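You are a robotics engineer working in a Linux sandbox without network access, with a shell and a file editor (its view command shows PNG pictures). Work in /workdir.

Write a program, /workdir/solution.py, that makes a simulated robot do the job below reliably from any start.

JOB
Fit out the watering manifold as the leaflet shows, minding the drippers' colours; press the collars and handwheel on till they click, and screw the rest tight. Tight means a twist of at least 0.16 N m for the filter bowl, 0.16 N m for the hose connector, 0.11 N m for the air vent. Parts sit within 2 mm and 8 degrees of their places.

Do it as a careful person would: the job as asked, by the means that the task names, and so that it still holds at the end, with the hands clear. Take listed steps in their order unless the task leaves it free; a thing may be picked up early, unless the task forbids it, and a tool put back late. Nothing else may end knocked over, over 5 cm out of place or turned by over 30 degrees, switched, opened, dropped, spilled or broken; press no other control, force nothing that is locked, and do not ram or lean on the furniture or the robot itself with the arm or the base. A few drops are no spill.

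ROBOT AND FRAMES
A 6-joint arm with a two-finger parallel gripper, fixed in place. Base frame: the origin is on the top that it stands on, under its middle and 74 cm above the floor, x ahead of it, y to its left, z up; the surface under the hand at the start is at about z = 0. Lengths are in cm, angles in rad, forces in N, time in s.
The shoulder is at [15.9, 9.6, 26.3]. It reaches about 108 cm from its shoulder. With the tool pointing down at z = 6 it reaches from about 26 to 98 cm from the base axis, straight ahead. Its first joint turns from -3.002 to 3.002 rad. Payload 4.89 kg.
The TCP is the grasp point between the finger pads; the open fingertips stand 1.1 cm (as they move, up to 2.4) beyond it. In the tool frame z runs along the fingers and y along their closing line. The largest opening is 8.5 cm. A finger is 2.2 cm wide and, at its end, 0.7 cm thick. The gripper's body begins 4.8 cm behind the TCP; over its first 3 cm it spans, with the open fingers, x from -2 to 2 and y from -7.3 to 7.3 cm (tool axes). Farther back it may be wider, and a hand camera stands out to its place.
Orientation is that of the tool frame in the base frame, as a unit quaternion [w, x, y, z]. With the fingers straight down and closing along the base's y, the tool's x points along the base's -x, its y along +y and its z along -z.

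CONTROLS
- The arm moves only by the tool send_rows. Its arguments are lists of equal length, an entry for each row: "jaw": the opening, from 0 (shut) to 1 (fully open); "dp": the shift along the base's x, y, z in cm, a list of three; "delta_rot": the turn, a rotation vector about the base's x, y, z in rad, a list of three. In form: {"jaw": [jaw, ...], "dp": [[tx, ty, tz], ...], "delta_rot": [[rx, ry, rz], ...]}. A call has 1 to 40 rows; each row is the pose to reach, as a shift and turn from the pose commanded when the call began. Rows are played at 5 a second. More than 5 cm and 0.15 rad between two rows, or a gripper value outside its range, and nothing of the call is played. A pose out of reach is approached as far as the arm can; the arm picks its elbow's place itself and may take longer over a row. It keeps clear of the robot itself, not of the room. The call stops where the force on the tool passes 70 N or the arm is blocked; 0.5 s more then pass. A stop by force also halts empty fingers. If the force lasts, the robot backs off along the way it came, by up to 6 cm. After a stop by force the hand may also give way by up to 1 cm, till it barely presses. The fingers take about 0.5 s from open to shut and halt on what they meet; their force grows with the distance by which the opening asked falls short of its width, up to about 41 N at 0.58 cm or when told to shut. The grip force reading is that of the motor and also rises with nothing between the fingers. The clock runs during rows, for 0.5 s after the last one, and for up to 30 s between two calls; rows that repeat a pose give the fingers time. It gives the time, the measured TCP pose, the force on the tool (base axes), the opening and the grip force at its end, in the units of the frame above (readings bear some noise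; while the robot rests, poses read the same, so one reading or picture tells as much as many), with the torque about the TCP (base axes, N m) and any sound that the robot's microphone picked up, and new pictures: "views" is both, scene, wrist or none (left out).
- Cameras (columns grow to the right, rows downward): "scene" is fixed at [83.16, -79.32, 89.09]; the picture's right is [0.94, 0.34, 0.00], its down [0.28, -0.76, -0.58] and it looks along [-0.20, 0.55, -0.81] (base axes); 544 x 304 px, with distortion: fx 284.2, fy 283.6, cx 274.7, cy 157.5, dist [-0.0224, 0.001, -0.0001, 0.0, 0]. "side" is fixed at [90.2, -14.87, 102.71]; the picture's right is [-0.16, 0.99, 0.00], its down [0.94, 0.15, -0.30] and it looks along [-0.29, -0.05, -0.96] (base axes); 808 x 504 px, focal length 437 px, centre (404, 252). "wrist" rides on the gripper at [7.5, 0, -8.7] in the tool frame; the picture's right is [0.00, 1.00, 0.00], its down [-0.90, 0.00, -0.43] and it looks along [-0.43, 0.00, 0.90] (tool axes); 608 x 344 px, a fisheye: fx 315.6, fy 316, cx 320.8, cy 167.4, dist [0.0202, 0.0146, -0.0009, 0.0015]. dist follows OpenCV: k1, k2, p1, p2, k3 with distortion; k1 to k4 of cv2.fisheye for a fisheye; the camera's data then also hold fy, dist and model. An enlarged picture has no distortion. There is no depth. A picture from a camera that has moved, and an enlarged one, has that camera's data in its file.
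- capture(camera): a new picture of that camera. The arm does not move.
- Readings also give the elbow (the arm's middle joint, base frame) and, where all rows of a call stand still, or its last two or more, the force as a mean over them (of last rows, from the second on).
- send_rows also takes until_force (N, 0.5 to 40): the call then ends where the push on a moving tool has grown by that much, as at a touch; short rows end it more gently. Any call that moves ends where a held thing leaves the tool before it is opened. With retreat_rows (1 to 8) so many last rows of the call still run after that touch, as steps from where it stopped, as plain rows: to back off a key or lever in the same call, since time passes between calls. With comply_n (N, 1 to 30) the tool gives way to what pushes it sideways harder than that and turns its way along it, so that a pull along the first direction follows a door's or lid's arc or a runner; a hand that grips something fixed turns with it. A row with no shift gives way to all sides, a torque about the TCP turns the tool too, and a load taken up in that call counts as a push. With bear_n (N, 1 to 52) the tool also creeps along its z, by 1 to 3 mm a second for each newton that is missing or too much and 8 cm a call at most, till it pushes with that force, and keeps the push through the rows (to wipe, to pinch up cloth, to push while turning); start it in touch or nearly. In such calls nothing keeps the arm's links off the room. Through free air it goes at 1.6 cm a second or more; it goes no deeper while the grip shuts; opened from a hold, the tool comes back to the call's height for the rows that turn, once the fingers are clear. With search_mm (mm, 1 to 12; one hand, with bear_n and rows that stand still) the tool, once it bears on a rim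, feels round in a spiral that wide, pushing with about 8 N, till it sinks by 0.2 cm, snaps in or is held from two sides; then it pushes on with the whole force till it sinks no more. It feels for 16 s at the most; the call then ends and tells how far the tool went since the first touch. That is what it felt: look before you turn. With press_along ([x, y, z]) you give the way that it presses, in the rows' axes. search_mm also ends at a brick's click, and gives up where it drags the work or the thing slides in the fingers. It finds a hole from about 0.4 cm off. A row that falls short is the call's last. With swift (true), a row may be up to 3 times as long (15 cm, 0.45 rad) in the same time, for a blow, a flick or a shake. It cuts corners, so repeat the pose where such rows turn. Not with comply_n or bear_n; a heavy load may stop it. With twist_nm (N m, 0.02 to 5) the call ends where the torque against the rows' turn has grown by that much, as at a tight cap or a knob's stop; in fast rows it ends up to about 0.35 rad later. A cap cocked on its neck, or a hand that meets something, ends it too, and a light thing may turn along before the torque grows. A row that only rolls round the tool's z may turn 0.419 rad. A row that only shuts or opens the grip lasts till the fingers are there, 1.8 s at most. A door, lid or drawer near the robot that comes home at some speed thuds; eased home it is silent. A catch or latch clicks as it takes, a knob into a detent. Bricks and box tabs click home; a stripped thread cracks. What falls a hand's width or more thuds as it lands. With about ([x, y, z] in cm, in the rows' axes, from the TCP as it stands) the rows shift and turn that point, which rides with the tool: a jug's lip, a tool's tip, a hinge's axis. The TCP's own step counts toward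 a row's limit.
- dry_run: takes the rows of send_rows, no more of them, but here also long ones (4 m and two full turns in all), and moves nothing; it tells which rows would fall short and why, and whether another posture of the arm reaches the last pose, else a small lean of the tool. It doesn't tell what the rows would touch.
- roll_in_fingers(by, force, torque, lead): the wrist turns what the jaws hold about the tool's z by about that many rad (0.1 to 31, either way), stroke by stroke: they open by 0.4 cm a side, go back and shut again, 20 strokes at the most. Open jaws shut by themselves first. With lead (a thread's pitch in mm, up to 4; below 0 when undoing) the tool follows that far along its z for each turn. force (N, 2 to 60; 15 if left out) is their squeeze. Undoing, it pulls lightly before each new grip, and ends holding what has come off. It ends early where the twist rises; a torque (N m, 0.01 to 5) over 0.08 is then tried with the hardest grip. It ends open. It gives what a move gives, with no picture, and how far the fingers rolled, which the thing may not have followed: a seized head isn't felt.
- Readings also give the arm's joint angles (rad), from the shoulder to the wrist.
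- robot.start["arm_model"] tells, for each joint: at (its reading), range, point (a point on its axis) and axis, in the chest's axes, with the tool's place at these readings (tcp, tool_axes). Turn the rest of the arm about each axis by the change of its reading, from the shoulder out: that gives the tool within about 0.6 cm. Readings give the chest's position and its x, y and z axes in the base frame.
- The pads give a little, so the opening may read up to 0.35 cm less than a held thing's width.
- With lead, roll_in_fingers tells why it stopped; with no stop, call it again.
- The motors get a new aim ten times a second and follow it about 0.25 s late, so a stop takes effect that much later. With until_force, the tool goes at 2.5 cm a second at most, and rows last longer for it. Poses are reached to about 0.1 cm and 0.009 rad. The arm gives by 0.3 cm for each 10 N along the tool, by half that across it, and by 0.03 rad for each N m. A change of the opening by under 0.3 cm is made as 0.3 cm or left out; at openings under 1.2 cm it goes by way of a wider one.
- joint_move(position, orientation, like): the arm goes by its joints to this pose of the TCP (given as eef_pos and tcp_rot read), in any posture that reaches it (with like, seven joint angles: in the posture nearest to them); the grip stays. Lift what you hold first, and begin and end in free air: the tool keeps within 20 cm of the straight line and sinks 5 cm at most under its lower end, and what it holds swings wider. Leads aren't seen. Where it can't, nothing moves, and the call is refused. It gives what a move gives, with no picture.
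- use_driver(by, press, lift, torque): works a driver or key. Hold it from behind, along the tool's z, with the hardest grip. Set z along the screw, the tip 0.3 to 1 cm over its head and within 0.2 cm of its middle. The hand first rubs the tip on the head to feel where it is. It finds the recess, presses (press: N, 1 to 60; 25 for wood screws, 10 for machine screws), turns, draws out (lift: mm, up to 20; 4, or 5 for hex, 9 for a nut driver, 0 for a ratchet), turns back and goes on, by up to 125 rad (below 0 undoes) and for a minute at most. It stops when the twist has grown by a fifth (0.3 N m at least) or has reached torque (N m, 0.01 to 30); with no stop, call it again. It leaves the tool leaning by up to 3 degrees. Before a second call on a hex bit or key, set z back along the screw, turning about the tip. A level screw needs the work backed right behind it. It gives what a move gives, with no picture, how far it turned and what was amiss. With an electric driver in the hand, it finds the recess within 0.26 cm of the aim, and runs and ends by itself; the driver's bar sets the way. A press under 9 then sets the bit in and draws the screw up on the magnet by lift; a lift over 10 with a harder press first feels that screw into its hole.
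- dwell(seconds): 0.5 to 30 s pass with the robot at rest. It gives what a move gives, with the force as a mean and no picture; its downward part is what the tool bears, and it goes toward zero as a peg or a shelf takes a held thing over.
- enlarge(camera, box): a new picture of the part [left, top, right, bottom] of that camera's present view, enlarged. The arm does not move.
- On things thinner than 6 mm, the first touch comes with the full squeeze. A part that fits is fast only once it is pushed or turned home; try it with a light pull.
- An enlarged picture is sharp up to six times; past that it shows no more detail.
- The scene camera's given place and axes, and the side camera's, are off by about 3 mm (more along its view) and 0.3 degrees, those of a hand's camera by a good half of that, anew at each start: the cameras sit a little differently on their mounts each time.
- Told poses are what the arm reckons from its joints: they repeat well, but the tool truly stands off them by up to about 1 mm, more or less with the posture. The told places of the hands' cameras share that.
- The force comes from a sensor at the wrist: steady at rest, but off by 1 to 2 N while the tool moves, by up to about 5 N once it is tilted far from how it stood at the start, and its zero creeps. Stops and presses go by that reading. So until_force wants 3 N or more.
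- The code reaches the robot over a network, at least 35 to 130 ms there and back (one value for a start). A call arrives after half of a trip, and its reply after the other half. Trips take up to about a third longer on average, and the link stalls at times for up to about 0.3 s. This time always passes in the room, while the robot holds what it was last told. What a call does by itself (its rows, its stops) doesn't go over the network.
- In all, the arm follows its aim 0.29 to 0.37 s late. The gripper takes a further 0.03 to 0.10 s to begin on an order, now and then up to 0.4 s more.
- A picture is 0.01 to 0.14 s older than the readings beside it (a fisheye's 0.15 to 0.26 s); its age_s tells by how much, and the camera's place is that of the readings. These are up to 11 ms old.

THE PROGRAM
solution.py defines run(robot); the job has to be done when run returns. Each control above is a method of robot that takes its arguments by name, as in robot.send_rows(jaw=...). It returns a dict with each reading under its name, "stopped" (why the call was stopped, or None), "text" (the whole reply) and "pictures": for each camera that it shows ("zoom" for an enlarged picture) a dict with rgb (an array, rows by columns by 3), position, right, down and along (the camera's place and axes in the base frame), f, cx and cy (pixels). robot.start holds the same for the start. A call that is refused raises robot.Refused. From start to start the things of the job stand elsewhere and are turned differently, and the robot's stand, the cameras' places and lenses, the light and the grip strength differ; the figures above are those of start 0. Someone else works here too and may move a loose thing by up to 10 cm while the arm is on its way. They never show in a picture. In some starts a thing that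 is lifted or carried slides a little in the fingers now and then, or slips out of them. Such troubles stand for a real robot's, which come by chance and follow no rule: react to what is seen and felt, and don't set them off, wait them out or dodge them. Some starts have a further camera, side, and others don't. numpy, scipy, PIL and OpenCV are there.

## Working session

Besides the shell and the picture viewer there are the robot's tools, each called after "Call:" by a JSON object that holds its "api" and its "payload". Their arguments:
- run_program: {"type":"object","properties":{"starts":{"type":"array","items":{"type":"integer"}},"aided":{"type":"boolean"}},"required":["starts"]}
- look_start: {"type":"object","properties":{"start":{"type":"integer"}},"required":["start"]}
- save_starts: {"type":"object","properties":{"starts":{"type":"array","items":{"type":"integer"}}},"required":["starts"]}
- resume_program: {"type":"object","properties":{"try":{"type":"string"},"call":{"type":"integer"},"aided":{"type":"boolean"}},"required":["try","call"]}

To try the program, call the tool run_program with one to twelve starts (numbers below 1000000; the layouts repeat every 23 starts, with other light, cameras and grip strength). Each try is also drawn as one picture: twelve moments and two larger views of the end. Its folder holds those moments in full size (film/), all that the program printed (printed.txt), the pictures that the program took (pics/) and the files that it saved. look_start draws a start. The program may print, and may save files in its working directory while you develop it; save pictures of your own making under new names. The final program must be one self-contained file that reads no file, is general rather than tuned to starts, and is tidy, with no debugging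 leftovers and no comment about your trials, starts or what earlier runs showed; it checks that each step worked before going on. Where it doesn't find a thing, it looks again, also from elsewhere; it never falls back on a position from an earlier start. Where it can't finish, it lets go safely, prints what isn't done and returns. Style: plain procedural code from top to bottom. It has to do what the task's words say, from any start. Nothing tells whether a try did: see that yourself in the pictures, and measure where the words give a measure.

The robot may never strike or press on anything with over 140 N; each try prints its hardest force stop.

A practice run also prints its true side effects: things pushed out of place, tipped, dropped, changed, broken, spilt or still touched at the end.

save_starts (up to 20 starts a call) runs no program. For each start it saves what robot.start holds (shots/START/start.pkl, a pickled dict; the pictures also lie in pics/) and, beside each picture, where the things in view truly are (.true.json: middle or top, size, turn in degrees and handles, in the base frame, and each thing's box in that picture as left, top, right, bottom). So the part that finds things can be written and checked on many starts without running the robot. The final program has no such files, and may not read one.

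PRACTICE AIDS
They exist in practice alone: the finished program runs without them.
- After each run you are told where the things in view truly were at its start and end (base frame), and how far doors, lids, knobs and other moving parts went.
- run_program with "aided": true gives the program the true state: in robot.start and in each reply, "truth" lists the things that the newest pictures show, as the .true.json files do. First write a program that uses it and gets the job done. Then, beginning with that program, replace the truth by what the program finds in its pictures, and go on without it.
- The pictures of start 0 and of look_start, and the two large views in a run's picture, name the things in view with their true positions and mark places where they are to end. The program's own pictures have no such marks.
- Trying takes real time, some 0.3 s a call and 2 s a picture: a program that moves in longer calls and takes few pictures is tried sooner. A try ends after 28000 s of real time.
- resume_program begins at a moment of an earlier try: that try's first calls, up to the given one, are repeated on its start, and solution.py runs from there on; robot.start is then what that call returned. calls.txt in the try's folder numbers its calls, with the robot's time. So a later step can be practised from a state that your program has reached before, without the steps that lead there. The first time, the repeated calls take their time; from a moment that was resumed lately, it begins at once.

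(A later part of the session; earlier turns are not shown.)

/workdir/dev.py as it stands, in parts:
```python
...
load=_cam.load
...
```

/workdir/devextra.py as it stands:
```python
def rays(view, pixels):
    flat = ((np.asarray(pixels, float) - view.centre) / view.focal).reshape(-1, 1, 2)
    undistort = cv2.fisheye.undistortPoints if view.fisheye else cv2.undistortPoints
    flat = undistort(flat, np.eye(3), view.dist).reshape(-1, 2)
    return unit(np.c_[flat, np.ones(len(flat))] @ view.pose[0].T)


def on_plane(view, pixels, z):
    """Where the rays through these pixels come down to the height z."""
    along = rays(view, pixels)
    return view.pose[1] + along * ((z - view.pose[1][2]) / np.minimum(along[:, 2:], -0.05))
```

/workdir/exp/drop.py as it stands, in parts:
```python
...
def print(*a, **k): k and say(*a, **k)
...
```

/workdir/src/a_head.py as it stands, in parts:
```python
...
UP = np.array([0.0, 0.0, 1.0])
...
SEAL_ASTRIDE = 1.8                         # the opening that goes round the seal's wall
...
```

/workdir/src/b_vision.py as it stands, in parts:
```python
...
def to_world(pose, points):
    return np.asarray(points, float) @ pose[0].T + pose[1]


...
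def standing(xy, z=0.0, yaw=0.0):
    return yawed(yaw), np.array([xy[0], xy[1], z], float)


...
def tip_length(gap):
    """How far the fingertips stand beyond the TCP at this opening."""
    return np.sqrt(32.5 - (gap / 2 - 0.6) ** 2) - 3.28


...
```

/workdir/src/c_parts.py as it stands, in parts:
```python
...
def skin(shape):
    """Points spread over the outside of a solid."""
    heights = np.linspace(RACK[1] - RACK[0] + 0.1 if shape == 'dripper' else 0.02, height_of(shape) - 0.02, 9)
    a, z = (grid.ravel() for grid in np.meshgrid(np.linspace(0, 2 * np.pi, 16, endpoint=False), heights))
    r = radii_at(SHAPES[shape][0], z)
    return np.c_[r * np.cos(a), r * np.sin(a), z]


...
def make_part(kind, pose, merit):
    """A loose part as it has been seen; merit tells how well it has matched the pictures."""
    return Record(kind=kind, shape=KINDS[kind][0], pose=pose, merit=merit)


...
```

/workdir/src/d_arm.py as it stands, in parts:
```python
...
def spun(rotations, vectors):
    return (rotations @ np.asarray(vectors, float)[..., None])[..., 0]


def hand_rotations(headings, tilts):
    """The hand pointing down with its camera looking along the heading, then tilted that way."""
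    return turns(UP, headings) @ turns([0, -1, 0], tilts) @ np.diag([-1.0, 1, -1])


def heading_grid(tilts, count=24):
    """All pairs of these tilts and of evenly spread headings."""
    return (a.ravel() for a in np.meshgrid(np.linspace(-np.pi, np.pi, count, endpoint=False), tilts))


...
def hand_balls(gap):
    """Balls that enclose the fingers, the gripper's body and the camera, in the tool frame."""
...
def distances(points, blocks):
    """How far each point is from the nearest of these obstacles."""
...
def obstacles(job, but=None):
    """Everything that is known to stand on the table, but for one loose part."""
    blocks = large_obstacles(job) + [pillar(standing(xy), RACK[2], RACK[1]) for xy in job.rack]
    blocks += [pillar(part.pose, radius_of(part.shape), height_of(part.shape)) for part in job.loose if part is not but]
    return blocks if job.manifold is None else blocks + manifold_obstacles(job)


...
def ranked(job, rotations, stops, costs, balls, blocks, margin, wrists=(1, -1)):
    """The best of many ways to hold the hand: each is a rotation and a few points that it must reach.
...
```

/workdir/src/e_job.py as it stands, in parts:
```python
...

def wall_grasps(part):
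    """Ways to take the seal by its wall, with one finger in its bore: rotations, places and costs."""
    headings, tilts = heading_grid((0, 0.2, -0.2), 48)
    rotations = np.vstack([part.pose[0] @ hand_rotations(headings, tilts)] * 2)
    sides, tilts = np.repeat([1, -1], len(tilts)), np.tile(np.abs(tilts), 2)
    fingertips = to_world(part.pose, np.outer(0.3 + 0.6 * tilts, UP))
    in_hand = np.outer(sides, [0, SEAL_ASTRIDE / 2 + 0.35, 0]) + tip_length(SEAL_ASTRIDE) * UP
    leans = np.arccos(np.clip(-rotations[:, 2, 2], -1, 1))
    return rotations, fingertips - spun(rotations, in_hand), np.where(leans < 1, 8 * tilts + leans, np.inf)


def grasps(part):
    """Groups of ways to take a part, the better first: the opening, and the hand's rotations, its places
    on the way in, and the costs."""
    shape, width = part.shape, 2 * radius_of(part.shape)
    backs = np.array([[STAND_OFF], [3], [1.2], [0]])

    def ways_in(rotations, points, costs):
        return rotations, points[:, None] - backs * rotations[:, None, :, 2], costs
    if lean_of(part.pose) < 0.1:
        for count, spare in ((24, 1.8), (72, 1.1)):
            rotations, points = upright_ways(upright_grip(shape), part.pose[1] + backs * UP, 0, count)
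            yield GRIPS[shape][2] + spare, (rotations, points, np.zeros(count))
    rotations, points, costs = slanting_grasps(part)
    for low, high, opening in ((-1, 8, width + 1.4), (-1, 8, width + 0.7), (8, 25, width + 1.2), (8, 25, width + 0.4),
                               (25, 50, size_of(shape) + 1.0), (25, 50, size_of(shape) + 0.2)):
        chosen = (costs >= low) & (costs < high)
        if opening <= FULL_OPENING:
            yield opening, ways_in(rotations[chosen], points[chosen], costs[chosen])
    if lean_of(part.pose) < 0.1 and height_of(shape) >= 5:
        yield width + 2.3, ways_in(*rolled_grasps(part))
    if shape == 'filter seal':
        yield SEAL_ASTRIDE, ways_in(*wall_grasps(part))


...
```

```bash
cd /workdir && sed -n 421,800p src/e_job.py; cat src/f_dbg.py; sed -n '520,532p' runs/048_start1025/calls.txt; ls runs/048_start1025/pics | head -30
```

```text
    tilts = [tilt - np.sign(tilt) * quarter * np.pi / 2 for quarter in range(held.shape == 'dripper', 3)]
    return [hand_rotations(0, t) for t in tilts if abs(t) < most_tilt(held.shape) and held.square] + [held.attitude]


def awkwardness(job, axes, place):
    """For a ring of ways in which a part could lie at a place: how hard it would be to stand it up from there."""
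    rotations = hand_rotations(np.arctan2(axes[:, 1], axes[:, 0]), -0.96)
    stops = place + UP - np.array([[2.5 + STAND_OFF], [2.5]]) * rotations[:, None, :, 2]
    blocked = np.ones(len(axes))
    blocked[[k for k, _ in ranked(job, rotations, stops, 0 * blocked, hand_balls(5), obstacles(job), 0.05)]] = 0
    return 3 * (blocked + np.roll(blocked, 1) + np.roll(blocked, -1)) * (abs(axes[0, 2]) < 0.7)


def touch_down(job):
    """Lower the held part onto the table. The seal wedges itself on a finger that is in its bore, and
    comes free as that finger is pushed on through it, toward its middle."""
    if job.held.astride:
        shift(job, (0.3 - foot_height(job)) * UP, 0.8)
        check_hold(job)
        set_opening(job, SEAL_ASTRIDE)
        shift(job, 1.2 * (unit(on_table(held_pose(job)[1] - job.hand[1])) - UP), 0.08, until_force=9)
    else:
        shift(job, -4 * UP, 0.2, until_force=4)
        check_hold(job)


def set_down(job):
    """Put the held part on a free place, as nearly upright as can be, so that it can be taken better."""
    held, balls = job.held, hand_balls(job.held.release)
    for attitude, place in [(a, place) for a in resting_attitudes(held) for place in free_spots(job, held.shape)[:12]]:
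        rotations = turns(UP, np.linspace(-np.pi, np.pi, 24, endpoint=False)) @ attitude
        lowest = min(lowest_point(held.shape, compose((attitude, np.zeros(3)), held.pose)),
                     (balls[:, :3] @ attitude[2] - balls[:, 3]).min() - 0.1)
        points = on_table(place - rotations @ middle_of(held.shape, held.pose)) - lowest * UP
        costs = awkwardness(job, rotations @ held.pose[0][:, 2], place)
        stops = np.stack([points + 3 * UP, points - STAND_OFF * rotations[:, :, 2], points], 1)
        index = go_best(job, rotations, stops, costs, balls, obstacles(job), 0)
        if index is not None:
            break
    else:
        raise Setback(f'there is no free place for the {held.kind}')
    settle(job, (rotations[index], points[index] + 3 * UP), 0.1)
    touch_down(job)
    pose = held_pose(job)
    log('  set down', pose[1], 'lean', round(lean_of(pose), 2), 'tilt', round(np.pi - lean_of(job.hand), 2), 'low', round(lowest_point(held.shape, pose), 2), costs[index])  #dbg
    let_go(job)
    part = make_part(held.kind, standing(pose[1]), 1.0)
    if lean_of(pose) >= 0.1 or not held.square or held.shape == 'dripper':
        job.lost = on_table(pose[1])
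        part = examine(job, held.kind, middle_of(held.shape, pose), pose)
    if part is not None:
        job.lost = None
        remember(job, part)


def seat_ways(job, shape, at, in_hand):
    """Ways to hold a part upright well above its seat, close above it, and on it."""
    home, _, _, over = SEATS[shape]
    feet = to_world(job.manifold, [at + (z,) for z in (max(over + 1.3, 10), over + 1.3, home)])
    return upright_ways(in_hand, feet, yaw_of(job.manifold))


def postures_for(job, shape, at):
    """The postures of the wrist in which a part can be fitted."""
    rotations, stops = seat_ways(job, shape, at, upright_grip(shape))
    balls, blocks = hand_balls(GRIPS[shape][2] + 0.9), obstacles(job)
    return {np.sign(joints[4]) for _, joints in ranked(job, rotations, stops, np.zeros(24), balls, blocks, 0)}


def is_seated(job, part, at, slack=0.0):
    """Whether a part that has been seen stands at its home on the manifold, or at most slack above it."""
    off = to_local(job.manifold, part.pose[1]) - (at + (SEATS[part.shape][0],))
    return np.linalg.norm(off[:2]) < 0.4 and -0.22 < off[2] < 0.22 + slack and lean_of(part.pose) < 0.14 + 0.2 * slack


def fetch(job, kind, at):
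    """Get a part of this kind into the hand so that it can be fitted, unless one lies on the seat and
    only wants pressing home."""
    for _ in range(10):
        if job.held is not None:
            if can_be_fitted(job.held):
                return
            set_down(job)
        if job.lost is not None or not any(part.kind == kind for part in job.loose):
            survey(job, kind)
        parts = [part for part in job.loose if part.kind == kind]
        if not parts:
            raise Setback(f'no {kind} is to be seen')
        part = min(parts, key=lambda p: abs(np.linalg.norm(p.pose[1]) - 50) - 100 * (lean_of(p.pose) + p.pose[1][2]))
        if part.shape not in TIGHT and is_seated(job, part, at, 0.3) and job.presses < 2:
            return forget(job, middle_of(part.shape, part.pose), 0.1)
        wrists = postures_for(job, part.shape, at)
        pose = approach(job, part, wrists, 0.05) or approach(job, part, wrists, -0.15)
        if pose is None and drag(job, part):
            continue
        pose = pose or approach(job, part, wrists, -0.45)
        if pose is None:
            forget(job, middle_of(part.shape, part.pose), 12)
            job.lost = on_table(part.pose[1])
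            raise Setback(f'there is no free way to the {kind}')
        off = find_again(job, part)
        if off is not None:
            part.pose = part.pose[0], part.pose[1] + off
            grip(job, part, (pose[0], pose[1] + off))
    raise Setback(f'the {kind} cannot be taken upright')


# ---------------------------------------------------------------------------------------------
# Fitting a part

def manifold_behind_hand(job):
    """The manifold's model, with what is in the hand hiding some of it."""
    model = manifold_model(job.fitted, with_board=True)
    if job.held is not None:
        model.screens = [(job.held.shape, relative(job.manifold, held_pose(job)))]
    return model


def check_manifold(job, view, at):
    """Measure the manifold anew, and search for it if it is no longer there."""
    before = to_world(job.manifold, at + (0,))
    pose, quality = fit([view], job.manifold, manifold_behind_hand(job), (.3, .3, 0, 0, 0, .01), pivot=at + (0,))
    if quality < 0.3:
        log('  manifold quality', quality)  #dbg
        found = [(pose, quality + 0.05), fit_manifold(view, job.manifold, job.fitted),
                 spot_manifold(view, job.manifold[1], 14, job.fitted)]
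        pose, quality = max(found, key=lambda f: f[1])
    if quality < 0.2:
        view = look_at(job, job.manifold[1], 42)
        pose, quality = spot_manifold(view, job.manifold[1], 24, job.fitted)
        job.manifold = pose if quality > 0.25 else job.manifold
        raise Setback('the manifold is not where it was')
    job.manifold = pose
    if np.linalg.norm(to_world(pose, at + (0,)) - before) > 0.8:
        raise Setback('the manifold has moved')
    LAST[1] = quality  #dbg


def measure_held(job, close):
    """Measure how the part lies in the fingers, in case it has slid."""
    shape = job.held.shape
    if shape == 'filter seal':
        close.focal, close.gap = close.focal * [job.gap / GRIPS[shape][2], 1], GRIPS[shape][2]
    middle, model, start = GRIPS[shape][0] * UP, make_model([(shape, standing((0, 0)))]), held_pose(job)
    start = job.hand[0] @ turn([0, in_hand_tilt(job.held.pose), 0]) @ np.diag([-1.0, 1, -1]), start[1]
    kept = slide(close, start, model, (.25, .12, 0, 0, 0, 0))
    kept, quality = fit([close], kept, model, (.3, .1, .03, 0, .005, 0), (5, 3, 2, 2), middle)
    fits = [(kept, quality + 0.1)]
    if quality < 0.62:
        eye = to_local(kept, close.pose[1]) - middle
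        engaged = height_of(shape) - GRIPS[shape][0] + GRIPS[shape][1]
        for depth in np.arange(0.42, -max(engaged, 1.3), -0.42):
            pose = nudged(kept, np.r_[eye * depth / eye[2] * [1, 0, 1], 0, 0, 0])
            pose = slide(close, pose, model, (.9, 0, 0, 0, .3, 0), middle)
            fits.append(fit([close], pose, model, (.3, .05, .4, 0, .15, 0), (7, 5, 3, 2, 2), middle))
    pose, quality = max(fits, key=lambda f: f[1])
    log('  held', job.held.pose[1], [(to_local(job.hand, p[1]).round(2).tolist(), round(float(in_hand_tilt(relative(job.hand, p))), 2), round(q, 2)) for p, q in (fits[0], max(fits[1:] or fits, key=lambda f: f[1]))], 'SLID' * (pose is not kept))  #dbg
    job.held.pose = relative(job.hand, pose)


def line_up(job, at):
    """Carry the held part to its seat and hold it upright just above that. Gives the seat's place."""
    shape = job.held.shape
    job.held.tries += 1
    rotations, stops = seat_ways(job, shape, at, job.held.pose)
    index = go_best(job, rotations, stops, np.zeros(24), hand_balls(GRIPS[shape][2] + 0.9), obstacles(job), 0)
    if index is None:
        raise Setback(f'there is no free way to the seat of the {job.held.kind}')
    if stops[index, 0, 2] > stops[index, 1, 2] + 1:
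        check_manifold(job, look(job), at)
        shift(job, stops[index, 1] - job.hand[1], 0.8, until_force=8)
        check_hold(job)
    view = look(job)
    check_manifold(job, view, at)
    close = look_closely(job, view, to_world(held_pose(job), 0.3 * height_of(shape) * UP), 2.5 + radius_of(shape))
    fine, fineness = fit([close], job.manifold, manifold_behind_hand(job), (.1, .1, 0, 0, 0, 0), (5, 3, 2))
    log('  seat', to_world(job.manifold, at + (0,)), round(LAST[1], 2), fine[1] - job.manifold[1], round(fineness, 2))  #dbg
    seat = to_world(job.manifold, at + (0,)) + 0.5 * (fine[1] - job.manifold[1]) * (fineness > 0.2)
    measure_held(job, close)
    if not can_be_fitted(Record(**{**vars(job.held), 'tries': 0})):
        raise Setback(f'the {job.held.kind} has slid in the fingers')
    rotation = upright_ways(job.held.pose, [seat], yaw_of(job.manifold))[0][index]
    settle(job, (rotation, seat + (SEATS[shape][3] + 0.4) * UP - rotation @ job.held.pose[1]), 0.04)
    check_hold(job)
    return seat


def push(job, force, way=0.0):
    """Push down with this force, after a free way of at most that length, and ease off again."""
    more = max(force - max(job.force[2], 0), 4)
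    shift(job, -(max(way, 0) + 0.055 * more + 0.2) * UP, 0.15 if force < 12 else 0.1, until_force=more)
    tell(job, f'push {force}')  #dbg
    if job.force[2] > 6:
        shift(job, 0.025 * job.force[2] * UP)
    check_hold(job)


def lower(job, seat):
    """Lower the held part until it rests on its seat, and feel for the way in if it stops on a rim."""
    _, rest, rim, over = SEATS[job.held.shape]
    if over > rim + 1:
        reply = shift(job, seat + (rim + 0.4) * UP - held_pose(job)[1], 0.3, until_force=9)
        tell(job, 'down')  #dbg
        if not reply['stopped']:
            settle(job, (job.hand[0], job.hand[1] + seat + (rim + 0.35) * UP - held_pose(job)[1]), 0.06)
    push(job, 10, foot_height(job) - rest)
    if foot_height(job) > rest + 0.22:
        send(job, np.zeros((10, 3)), bear_n=12, search_mm=4, press_along=[0, 0, -1])
        tell(job, 'search')  #dbg
        check_hold(job)
    if foot_height(job) > rest + 0.22:
        shift(job, (over + 1 - foot_height(job)) * UP, 0.5)
        check_hold(job)
        raise Setback(f'the {job.held.kind} does not go onto its seat')
    log('    off', ((held_pose(job)[1] - seat) @ job.hand[0])[:2])  #dbg


def screw(job):
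    """Turn the part between the fingers until it is tight. One that binds early, or never, is undone."""
    rolled, bound = 0.0, False
    while rolled < 34 and not bound:
        reply = note(job, job.robot.roll_in_fingers(by=24 if rolled == 0 else 6, force=20, lead=2,
                                                    torque=1.7 * TIGHT[job.held.shape]))
        tell(job, 'roll')  #dbg
        rolled += max(reply['fingers rolled'], 1)
        bound = 'twist' in (reply['stopped'] or '')
    if bound and rolled > 12:
        return True
    note(job, job.robot.roll_in_fingers(by=-min(rolled, 20) - 3, force=30, lead=-2))
    tell(job, 'undo')  #dbg
    return False


def press(job):
    """Press the held part home; a collar or the handwheel until it clicks."""
    shape = job.held.shape
    for force in PRESSING[shape][0]:
        if not (shape in SNAPPING and 'snap' in job.heard):
            push(job, force)
    return shape not in SNAPPING or 'snap' in job.heard


def press_with_fingertips(job, shape, at):
    """Press on the top of a part that lies on its seat, if need be harder than it can be pushed in the grip."""
    forces, opening = PRESSING[shape]
    job.presses += 1
    top = SEATS[shape][1] + height_of(shape) + tip_length(opening)
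    rotations = hand_rotations(np.linspace(-np.pi, np.pi, 24, endpoint=False) + yaw_of(job.manifold), 0)
    stops = np.tile(to_world(job.manifold, [at + (top + 3.5,), at + (top + 0.1,)]), (24, 1, 1))
    index = go_best(job, rotations, stops, np.zeros(24), hand_balls(opening), obstacles(job), 0)
    if index is None:
        raise Setback(f'there is no free way to the {shape}')
    set_opening(job, opening)
    settle(job, (rotations[index], stops[index, 0]))
    push(job, 10, 3.5)
    push(job, forces[-1] + 4)
    if shape in SNAPPING and 'snap' not in job.heard:
        send(job, np.zeros((8, 3)), bear_n=52)
        tell(job, 'bear')  #dbg
    shift(job, 5 * UP, 0.8)
    set_opening(job, GRIPS[shape][2] + 0.9)
    return shape not in SNAPPING or 'snap' in job.heard


def inspect(job, kind, at):
    """Look at a part that has been let go on its seat, in doubt from three sides. Gives it as seen, or None."""
    shape, view = KINDS[kind][0], look(job)
    job.manifold = fit([view], job.manifold, manifold_behind_hand(job), (.3, .3, 0, 0, 0, .01), pivot=at + (0,))[0]
    home = on_seat(job, at, SEATS[shape][0])
    middle = middle_of(shape, home)
    close = look_closely(job, view, middle, 2.5 + radius_of(shape))
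    part = shifted(close, kind, home, (0.06, 0.06, 1), solids_near(job, middle))
    log('  inspect', part.pose[1] - home[1], round(part.merit, 2))  #dbg
    if part.merit > 0.45 and is_seated(job, part, at):
        return part
    check_manifold(job, look_at(job, middle, 25), at)
    return examine(job, kind, middle)


def fit_part(job, kind, at):
    """Fetch a part, make it fast on its seat, and check that it is."""
    shape, fast = KINDS[kind][0], False
    fetch(job, kind, at)
    job.heard = ''
    if job.held is not None:
        lower(job, line_up(job, at))
        fast = screw(job) if shape in TIGHT else press(job)
        let_go(job)
    if not fast and shape not in TIGHT:
        fast = press_with_fingertips(job, shape, at)
    part = inspect(job, kind, at)
    if part is None:
        job.lost = to_world(job.manifold, at + (0,))
        raise Setback(f'the {kind} is not on its seat')
    if not (fast and is_seated(job, part, at)):
        remember(job, part)
        raise Setback(f'the {kind} has not gone home')
    job.wanted[kind], job.presses = job.wanted[kind] - 1, 0
    job.fitted.append((shape, standing(at, SEATS[shape][0])))


def mend(job):
    """Something was heard to pop loose: press on what had clicked home near there, till it clicks again."""
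    near = [(np.linalg.norm((to_world(job.manifold, pose[1]) - job.popped[-1])[:2]), shape, tuple(pose[1][:2]))
            for shape, pose in job.fitted if shape in SNAPPING]
    job.heard = ''
    any(press_with_fingertips(job, shape, at) for distance, shape, at in sorted(near) if distance < 9)
    job.popped.pop()
    job.presses = 0


# ---------------------------------------------------------------------------------------------
# The job

def get_ready(job):
    """Find the manifold, the leaflet and the parts."""
    if restore(job): return  #dbg
    find_manifold(job)
    calibrate_camera(job)
    survey(job)


def withdraw(job):
    """Put down whatever is still in the hand, and take the hand well clear of the work."""
    if job.held is not None:
        set_down(job)
    if job.manifold is not None:
        look_at(job, job.manifold[1], 42)


def persist(job, tries, step, *arguments):
    """Carry out a step, anew after each setback. Tells whether it has worked in the end."""
    for _ in range(tries):
        checkpoint(job, (step.__name__,) + arguments[:1])  #dbg
        try:
            step(job, *arguments)
            return True
        except (Setback, job.robot.Refused) as setback:
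            print(f'Setback: {setback}.')
            log('SETBACK', setback, job.robot.calls)  #dbg
    return False


def new_job(robot):
    """All that is known about the robot, the table and the progress of the work."""
    job = Record(
        robot=robot,
        hand=(LEVEL, np.zeros(3)),
        opening=FULL_OPENING,              # as last asked for
        mount=np.zeros(6),                 # how far the hand's camera is off its told place and axes
        manifold=None,
        leaflet=None,
        rack=[],                           # where the drippers have stood
        spots=[],                          # where the other parts have stood
        loose=[],                          # the parts that are known to lie about
        wanted={kind: KINDS[kind][1] for kind in KINDS},
        held=None,                         # the part in the fingers, with its pose in the hand
        fitted=[],                         # the shapes fitted so far, with their poses on the manifold
        lost=None,                         # where to begin looking for a part that has gone astray
        failed=[],                         # poses of the hand in which a part could not be taken
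        heard='',                          # the sounds since the present part was fetched
        popped=[],                         # where the hand was when something popped loose
        presses=0)                         # how often the fingertips have pressed on the present part
    note(job, robot.start)
    return job


def run(robot):
    """Fit the parts one by one, go clear, and tell what has been left undone."""
    robot = Counted(robot)  #dbg
    job = new_job(robot)
    going = persist(job, 3, get_ready)
    while going and len(job.fitted) < len(STEPS):
        going = persist(job, 8, fit_part, *STEPS[len(job.fitted)])
        while going and job.popped:
            going = persist(job, 3, mend)
    persist(job, 3, withdraw)
    left = [kind for kind, _ in STEPS[len(job.fitted):]]
    print(f"Not fitted: {', '.join(left)}." if left else 'The manifold is fitted out.')
    print('calls', robot.calls, 'time', robot.clock)  #dbg
import base64, pickle  #dbg
STATE = None  #dbg
class Counted:  #dbg
    def __init__(self, robot): self.__dict__.update(inner=robot, calls=0, start=robot.start, Refused=robot.Refused, clock=robot.start.get('time_s', 0))  #dbg
    def __getattr__(self, name):  #dbg
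        def call(**k):  #dbg
            self.calls += 1  #dbg
            r = getattr(self.inner, name)(**k)  #dbg
            self.clock = r.get('time_s') or self.clock  #dbg
            return r  #dbg
        return call  #dbg
def checkpoint(job, tag):  #dbg
    log('==', len(job.fitted), tag, 'call', job.robot.calls, 't', job.robot.clock)  #dbg
    pickle.dump({**{k: v for k, v in vars(job).items() if k != 'robot'}, 'calls': job.robot.calls}, open(f'state_{job.robot.calls}.pkl', 'wb'))  #dbg
def restore(job):  #dbg
    if STATE is None: return False  #dbg
    state = pickle.loads(base64.b64decode(STATE))  #dbg
    job.robot.calls = state.pop('calls')  #dbg
    vars(job).update(state); note(job, job.robot.start)  #dbg
    return True  #dbg
import sys  #dbg
LAST = [None, 0]  #dbg
def tell(job, tag):  #dbg
    reply = LAST[0]  #dbg
    extra = {k: v for k, v in reply.items() if k in ('fingers rolled', 'strokes')}  #dbg
    log('   ', tag, reply['time_s'], held_pose(job)[1] if job.held else job.hand[1], 'F', job.force, 'gap', job.gap, 'STOP' * bool(reply['stopped']), extra or '')  #dbg
520 873.6 s enlarge
521 877.0 s send_rows
522 878.1 s send_rows
523 879.7 s send_rows
524 881.8 s send_rows
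525 882.1 s dry_run
526 884.3 s send_rows
527 886.2 s send_rows
528 886.4 s capture
529 886.6 s enlarge
530 889.4 s send_rows
531 889.8 s dry_run
532 892.0 s send_rows
547_zoom.json
547_zoom.png
552_wrist.json
552_wrist.png
553_zoom.json
553_zoom.png
565_wrist.json
565_wrist.png
566_zoom.json
566_zoom.png
571_wrist.json
571_wrist.png
572_zoom.json
572_zoom.png
581_wrist.json
581_wrist.png
582_zoom.json
582_zoom.png
587_wrist.json
587_wrist.png
588_zoom.json
588_zoom.png
613_wrist.json
613_wrist.png
614_zoom.json
614_zoom.png
632_wrist.json
632_wrist.png
633_zoom.json
633_zoom.png
```

```bash
cd /workdir && for r in 043 044 045 046 047 048; do echo "--- $r"; grep -h "gripped filter seal\|stopped" runs/${r}_*/log.txt | cut -c1-170 | head -12; done; ls exp; ls *.py
```

```text
--- 043
  gripped filter seal [40.567  4.39   1.105] gap 1.01 40.4 [ 0.32  0.63 -0.7 ] tilt 0.0 axis [-0.001  0.    -1.   ] -1.573
--- 044
--- 045
  gripped filter seal [ 36.742 -11.52   -0.   ] gap 1.04 40.0 [ 0.28  0.67 -0.02] tilt 0.01 axis [ 0.006  0.004 -1.   ] -1.571
--- 046
      stopped stopped in row 5: the held thing left the tool; the commanded pose is now the measured one 874.9 [ 36.23 -10.72   5.69]
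--- 047
  gripped filter seal [ 36.754 -11.519  -0.   ] gap 1.04 40.5 [ 0.41  0.32 -0.28] tilt 0.01 axis [-0.004 -0.004 -1.   ] -1.569
  gripped filter seal [ 47.985 -15.374  -0.   ] gap 1.04 40.8 [-0.15  0.47  0.05] tilt 0.0 axis [ 0.002  0.    -1.   ] -1.571
  gripped filter seal [ 47.99  -15.413  -0.   ] gap 1.04 40.2 [0.22 0.46 0.06] tilt 0.0 axis [ 0.002  0.002 -1.   ] -1.569
  gripped filter seal [ 47.972 -15.337   0.   ] gap 1.04 40.3 [ 0.07  0.68 -0.6 ] tilt 0.01 axis [-0.001 -0.004 -1.   ] -1.569
  gripped filter seal [ 48.099 -15.444   0.   ] gap 1.04 40.8 [ 0.43  0.58 -0.51] tilt 0.01 axis [-0.001 -0.006 -1.   ] -1.569
--- 048
  gripped filter seal [ 85.558 -47.566  -0.   ] gap 0.0 39.9 [ 0.24 -1.22  6.27] tilt 0.2 axis [ 0.191 -0.003 -0.982] 1.393
      stopped stopped in row 1: the force on the tool passed its limit at 162 N (the readings are from after the stop); the commanded pose is now the measured one 878.1 [
  gripped filter seal [ 85.181 -48.432  -0.   ] gap 0.0 39.9 [-0.29 -0.56  5.41] tilt 0.2 axis [ 0.201  0.002 -0.98 ] 1.436
  gripped filter seal [ 84.199 -48.162  -0.   ] gap 1.12 49.6 [ 0.74 -0.49  0.3 ] tilt 0.0 axis [ 0.  0. -1.] 1.571
  gripped filter seal [ 45.189 -18.419  -0.   ] gap 1.04 49.4 [ 0.7  -0.62  0.49] tilt 0.0 axis [-0.002 -0.001 -1.   ] 1.571
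  gripped filter seal [ 45.424 -18.607  -0.   ] gap 1.04 49.3 [ 1.01 -0.33  0.64] tilt 0.0 axis [ 0.  0. -1.] 1.571
  gripped filter seal [ 45.508 -18.767  -0.   ] gap 1.04 50.2 [ 0.81 -0.22  0.81] tilt 0.01 axis [ 0.001  0.004 -1.   ] 1.578
  gripped filter seal [ 45.356 -18.742  -0.   ] gap 1.04 50.1 [ 0.98 -0.39  1.06] tilt 0.01 axis [-0.004 -0.009 -1.   ] 1.573
  gripped filter seal [ 45.371 -18.733  -0.   ] gap 1.04 50.2 [ 0.89 -0.4   0.6 ] tilt 0.0 axis [-0.001  0.002 -1.   ] 1.571
  gripped filter seal [ 45.459 -18.742  -0.   ] gap 1.04 49.6 [ 0.93 -0.54  0.77] tilt 0.0 axis [ 0.  0. -1.] 1.571
  gripped filter seal [ 45.445 -18.753  -0.   ] gap 1.04 50.1 [ 0.82 -0.66  0.8 ] tilt 0.0 axis [ 0.005 -0.009 -1.   ] 1.571
body.py
collect.py
drop.py
flip.py
hand.py
leaf.py
one.py
seal.py
seal2.py
src_v1
strip.py
survey2.py
touch.py
undo.py
wall.py
ba.py
ba1.py
ba2.py
cam.py
dev.py
devextra.py
k0.py
lib0.py
lint.py
mont.py
ov.py
smoke.py
solution.py
t1.py
t10.py
t11.py
t12.py
t13.py
t14.py
t15.py
t16.py
t17.py
t18.py
t19.py
t2.py
t20.py
t21.py
t22.py
t23.py
t24.py
t25.py
t26.py
t27.py
t28.py
t29.py
t3.py
t30.py
t31.py
t4.py
t5.py
t6.py
t7.py
t8.py
t9.py
```

```bash
cd /workdir && ls -lt t2*.py | head -3; cat t29.py; cat dev.py | head -40
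```

```text
-rw-r--r-- 1 agent agent 1084 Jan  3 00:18 t29.py
-rw-r--r-- 1 agent agent  954 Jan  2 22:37 t27.py
-rw-r--r-- 1 agent agent 1076 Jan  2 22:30 t28.py
from dev import *
for run,call in (('036_start501',112),('036_start501',117),('036_start504',164),('036_start484',564),('036_start484',766)):
    job=state(run,call)
    print(run,job.joints,job.hand[1])
    balls, blocks, wrist = carried_balls(job), obstacles(job), np.sign(job.joints[4])
    print('here',clearance(job.joints,balls,blocks), [r.round(1) for _,r in exits(job.joints,balls,blocks)])
    for start in stations(job.joints * [1, 1, 1, 1, 1, 0], (25, 22), (30, 36)):
        rotation, point = link_poses(start)[-1]
        end = np.r_[joints_for(hand_rotations(start[0] + np.pi / 2, 0), point, -wrist)[:5], 0]
        shares = np.linspace(0, 1, 41)[:, None]
        path = start + shares * (end - start) - 0.25 * np.sin(np.pi * shares) * [0, 1, 0, 0, 0, 0]
        if np.isfinite(end).all() and clearance(path, balls, blocks).min()>2:
            ok=route(job.joints,start,balls,blocks) is not None
            print('route',ok)
            if ok:
                for k in (0,6, 12, 20, 28, 34, 40): print('   ',k,path[k],link_poses(path[k])[-1][1])
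                break
import glob,json,pickle,time,os,sys
import numpy as np,cv2
np.set_printoptions(precision=3,suppress=True,linewidth=200)
exec(''.join(open(f).read() for f in sorted(glob.glob('/workdir/src/[a-y]_*.py'))))
import cam as _cam
load=_cam.load
things,start=_cam.things,_cam.start
CT=np.array([[0,1,0],[-.9022,0,-.4313],[-.4313,0,.9022]])
def wview(f,gap=8.5):
    c=_cam.load(f);W=np.array([c['right'],c['down'],c['along']]).T;R=W@CT
    return make_view(c,(R,c['position']-R@CAMERA_AT),gap)
def draw(im,view,pose,model,col=(255,0,255),k=1):
    for p in project(view,visible_edges(view,pose,model)[0]): cv2.circle(im,(int((p[0]+.5)*k*8-4),int((p[1]+.5)*k*8-4)),5,col,-1,cv2.LINE_AA,3)
def tile(ims,cols,out='/workdir/pics/m.png',size=None):
    if size: ims=[cv2.resize(i,size,interpolation=cv2.INTER_AREA) for i in ims]
    ims=list(ims)
    while len(ims)%cols: ims.append(ims[0]*0)
    cv2.imwrite(out,np.vstack([np.hstack(ims[i:i+cols]) for i in range(0,len(ims),cols)]))
exec(open('/workdir/devextra.py').read())
def state(run,call):
    f=glob.glob(f'/workdir/runs/{run}*/state_{call}.pkl')[0]
    return Record(**{'failed':[],'popped':[],**pickle.load(open(f,'rb'))})
def gview(g,mount,wide=None):
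    v=make_view(g['picture'],g['hand'],g['gap']); remount(v,mount); v.wood=v.wood if wide is None else wood_tone(make_view(wide["picture"]).tone); return v
def drops(pattern='runs/02[6-9]*'):
    for f in sorted(glob.glob(f'/workdir/{pattern}/drop_*.pkl'),key=lambda f:(f.split('/')[-2],int(f.split('_')[-1][:-4]))):
        d=Record(**pickle.load(open(f,'rb'))); d.job=Record(**d.job); d.name=f.split('/')[-2][9:]+'/'+f.split('_')[-1][:-4]
        yield d
```

```bash
cd /workdir && python3 - <<'P'
import re
f='src/e_job.py'; s=open(f).read()
old=s[s.index('def wall_grasps(part):'):s.index('def grasps(part):')]
new='''def wall_grasps(part):
    """Ways to take the seal by its wall, with one finger square in its bore: rotations, places and costs."""
    rotations = np.vstack([part.pose[0] @ hand_rotations(*heading_grid((0,), 48))] * 2)
    in_hand = np.outer(np.repeat([1, -1], 48), [0, SEAL_ASTRIDE / 2 + 0.35, 0]) + tip_length(SEAL_ASTRIDE) * UP
    leans = np.arccos(np.clip(-rotations[:, 2, 2], -1, 1))
    return rotations, to_world(part.pose, 0.3 * UP) - spun(rotations, in_hand), np.where(leans < 1, leans, np.inf)


'''
open(f,'w').write(s.replace(old,new))
P
ls runs/042_start1024/*.pkl | tail -12
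cat > t30.py <<'P'
from dev import *
import sys
fs=sorted(glob.glob('runs/042_start1024/state_*.pkl'),key=lambda f:int(f.split('_')[-1][:-4]))
job=None
for f in fs:
    j=Record(**pickle.load(open(f,'rb')))
    if len(j.fitted)==15: job=j;break
job.loose=[p for p in job.loose if p.kind!='filter seal']
blocks=obstacles(job)
for y in (-0.25,0.3,0.85):
    row=[]
    for x in np.arange(-12,7.6,1.3):
        part=make_part('filter seal',standing(to_world(job.manifold,(x,y,0))[:2],1.1),1.0)
        body=to_world(part.pose,skin('filter seal'))+0.05*UP
        if distances(body,blocks).min()<-0.1: row.append(' . ');continue
        res=' X '
        for margin,tag in ((0.05,'a'),(-0.15,'b'),(-0.45,'c')):
            for opening,ways in grasps(part):
                if len(ways[0]) and ranked(job,*ways,hand_balls(opening),blocks,margin): res=tag+('w' if opening==SEAL_ASTRIDE else 'o')+' ';break
            if res!=' X ':break
        row.append(res)
    print(y,''.join(row))
P
time python3 t30.py
```

```text
runs/042_start1024/state_433.pkl
runs/042_start1024/state_468.pkl
runs/042_start1024/state_480.pkl
runs/042_start1024/state_507.pkl
runs/042_start1024/state_56.pkl
runs/042_start1024/state_580.pkl
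runs/042_start1024/state_607.pkl
runs/042_start1024/state_634.pkl
runs/042_start1024/state_693.pkl
runs/042_start1024/state_753.pkl
runs/042_start1024/state_781.pkl
runs/042_start1024/state_82.pkl
-0.25 ao ao  . ao ao ao ao ao ao ao ao ao ao ao aw  . 
0.3 ao ao ao ao ao ao ao ao ao ao  .  .  . ao aw aw 
0.85 ao ao ao  .  . ao ao ao aw aw  .  .  .  . aw  . 
real	0m16.405s
user	0m14.138s
sys	0m2.310s
```

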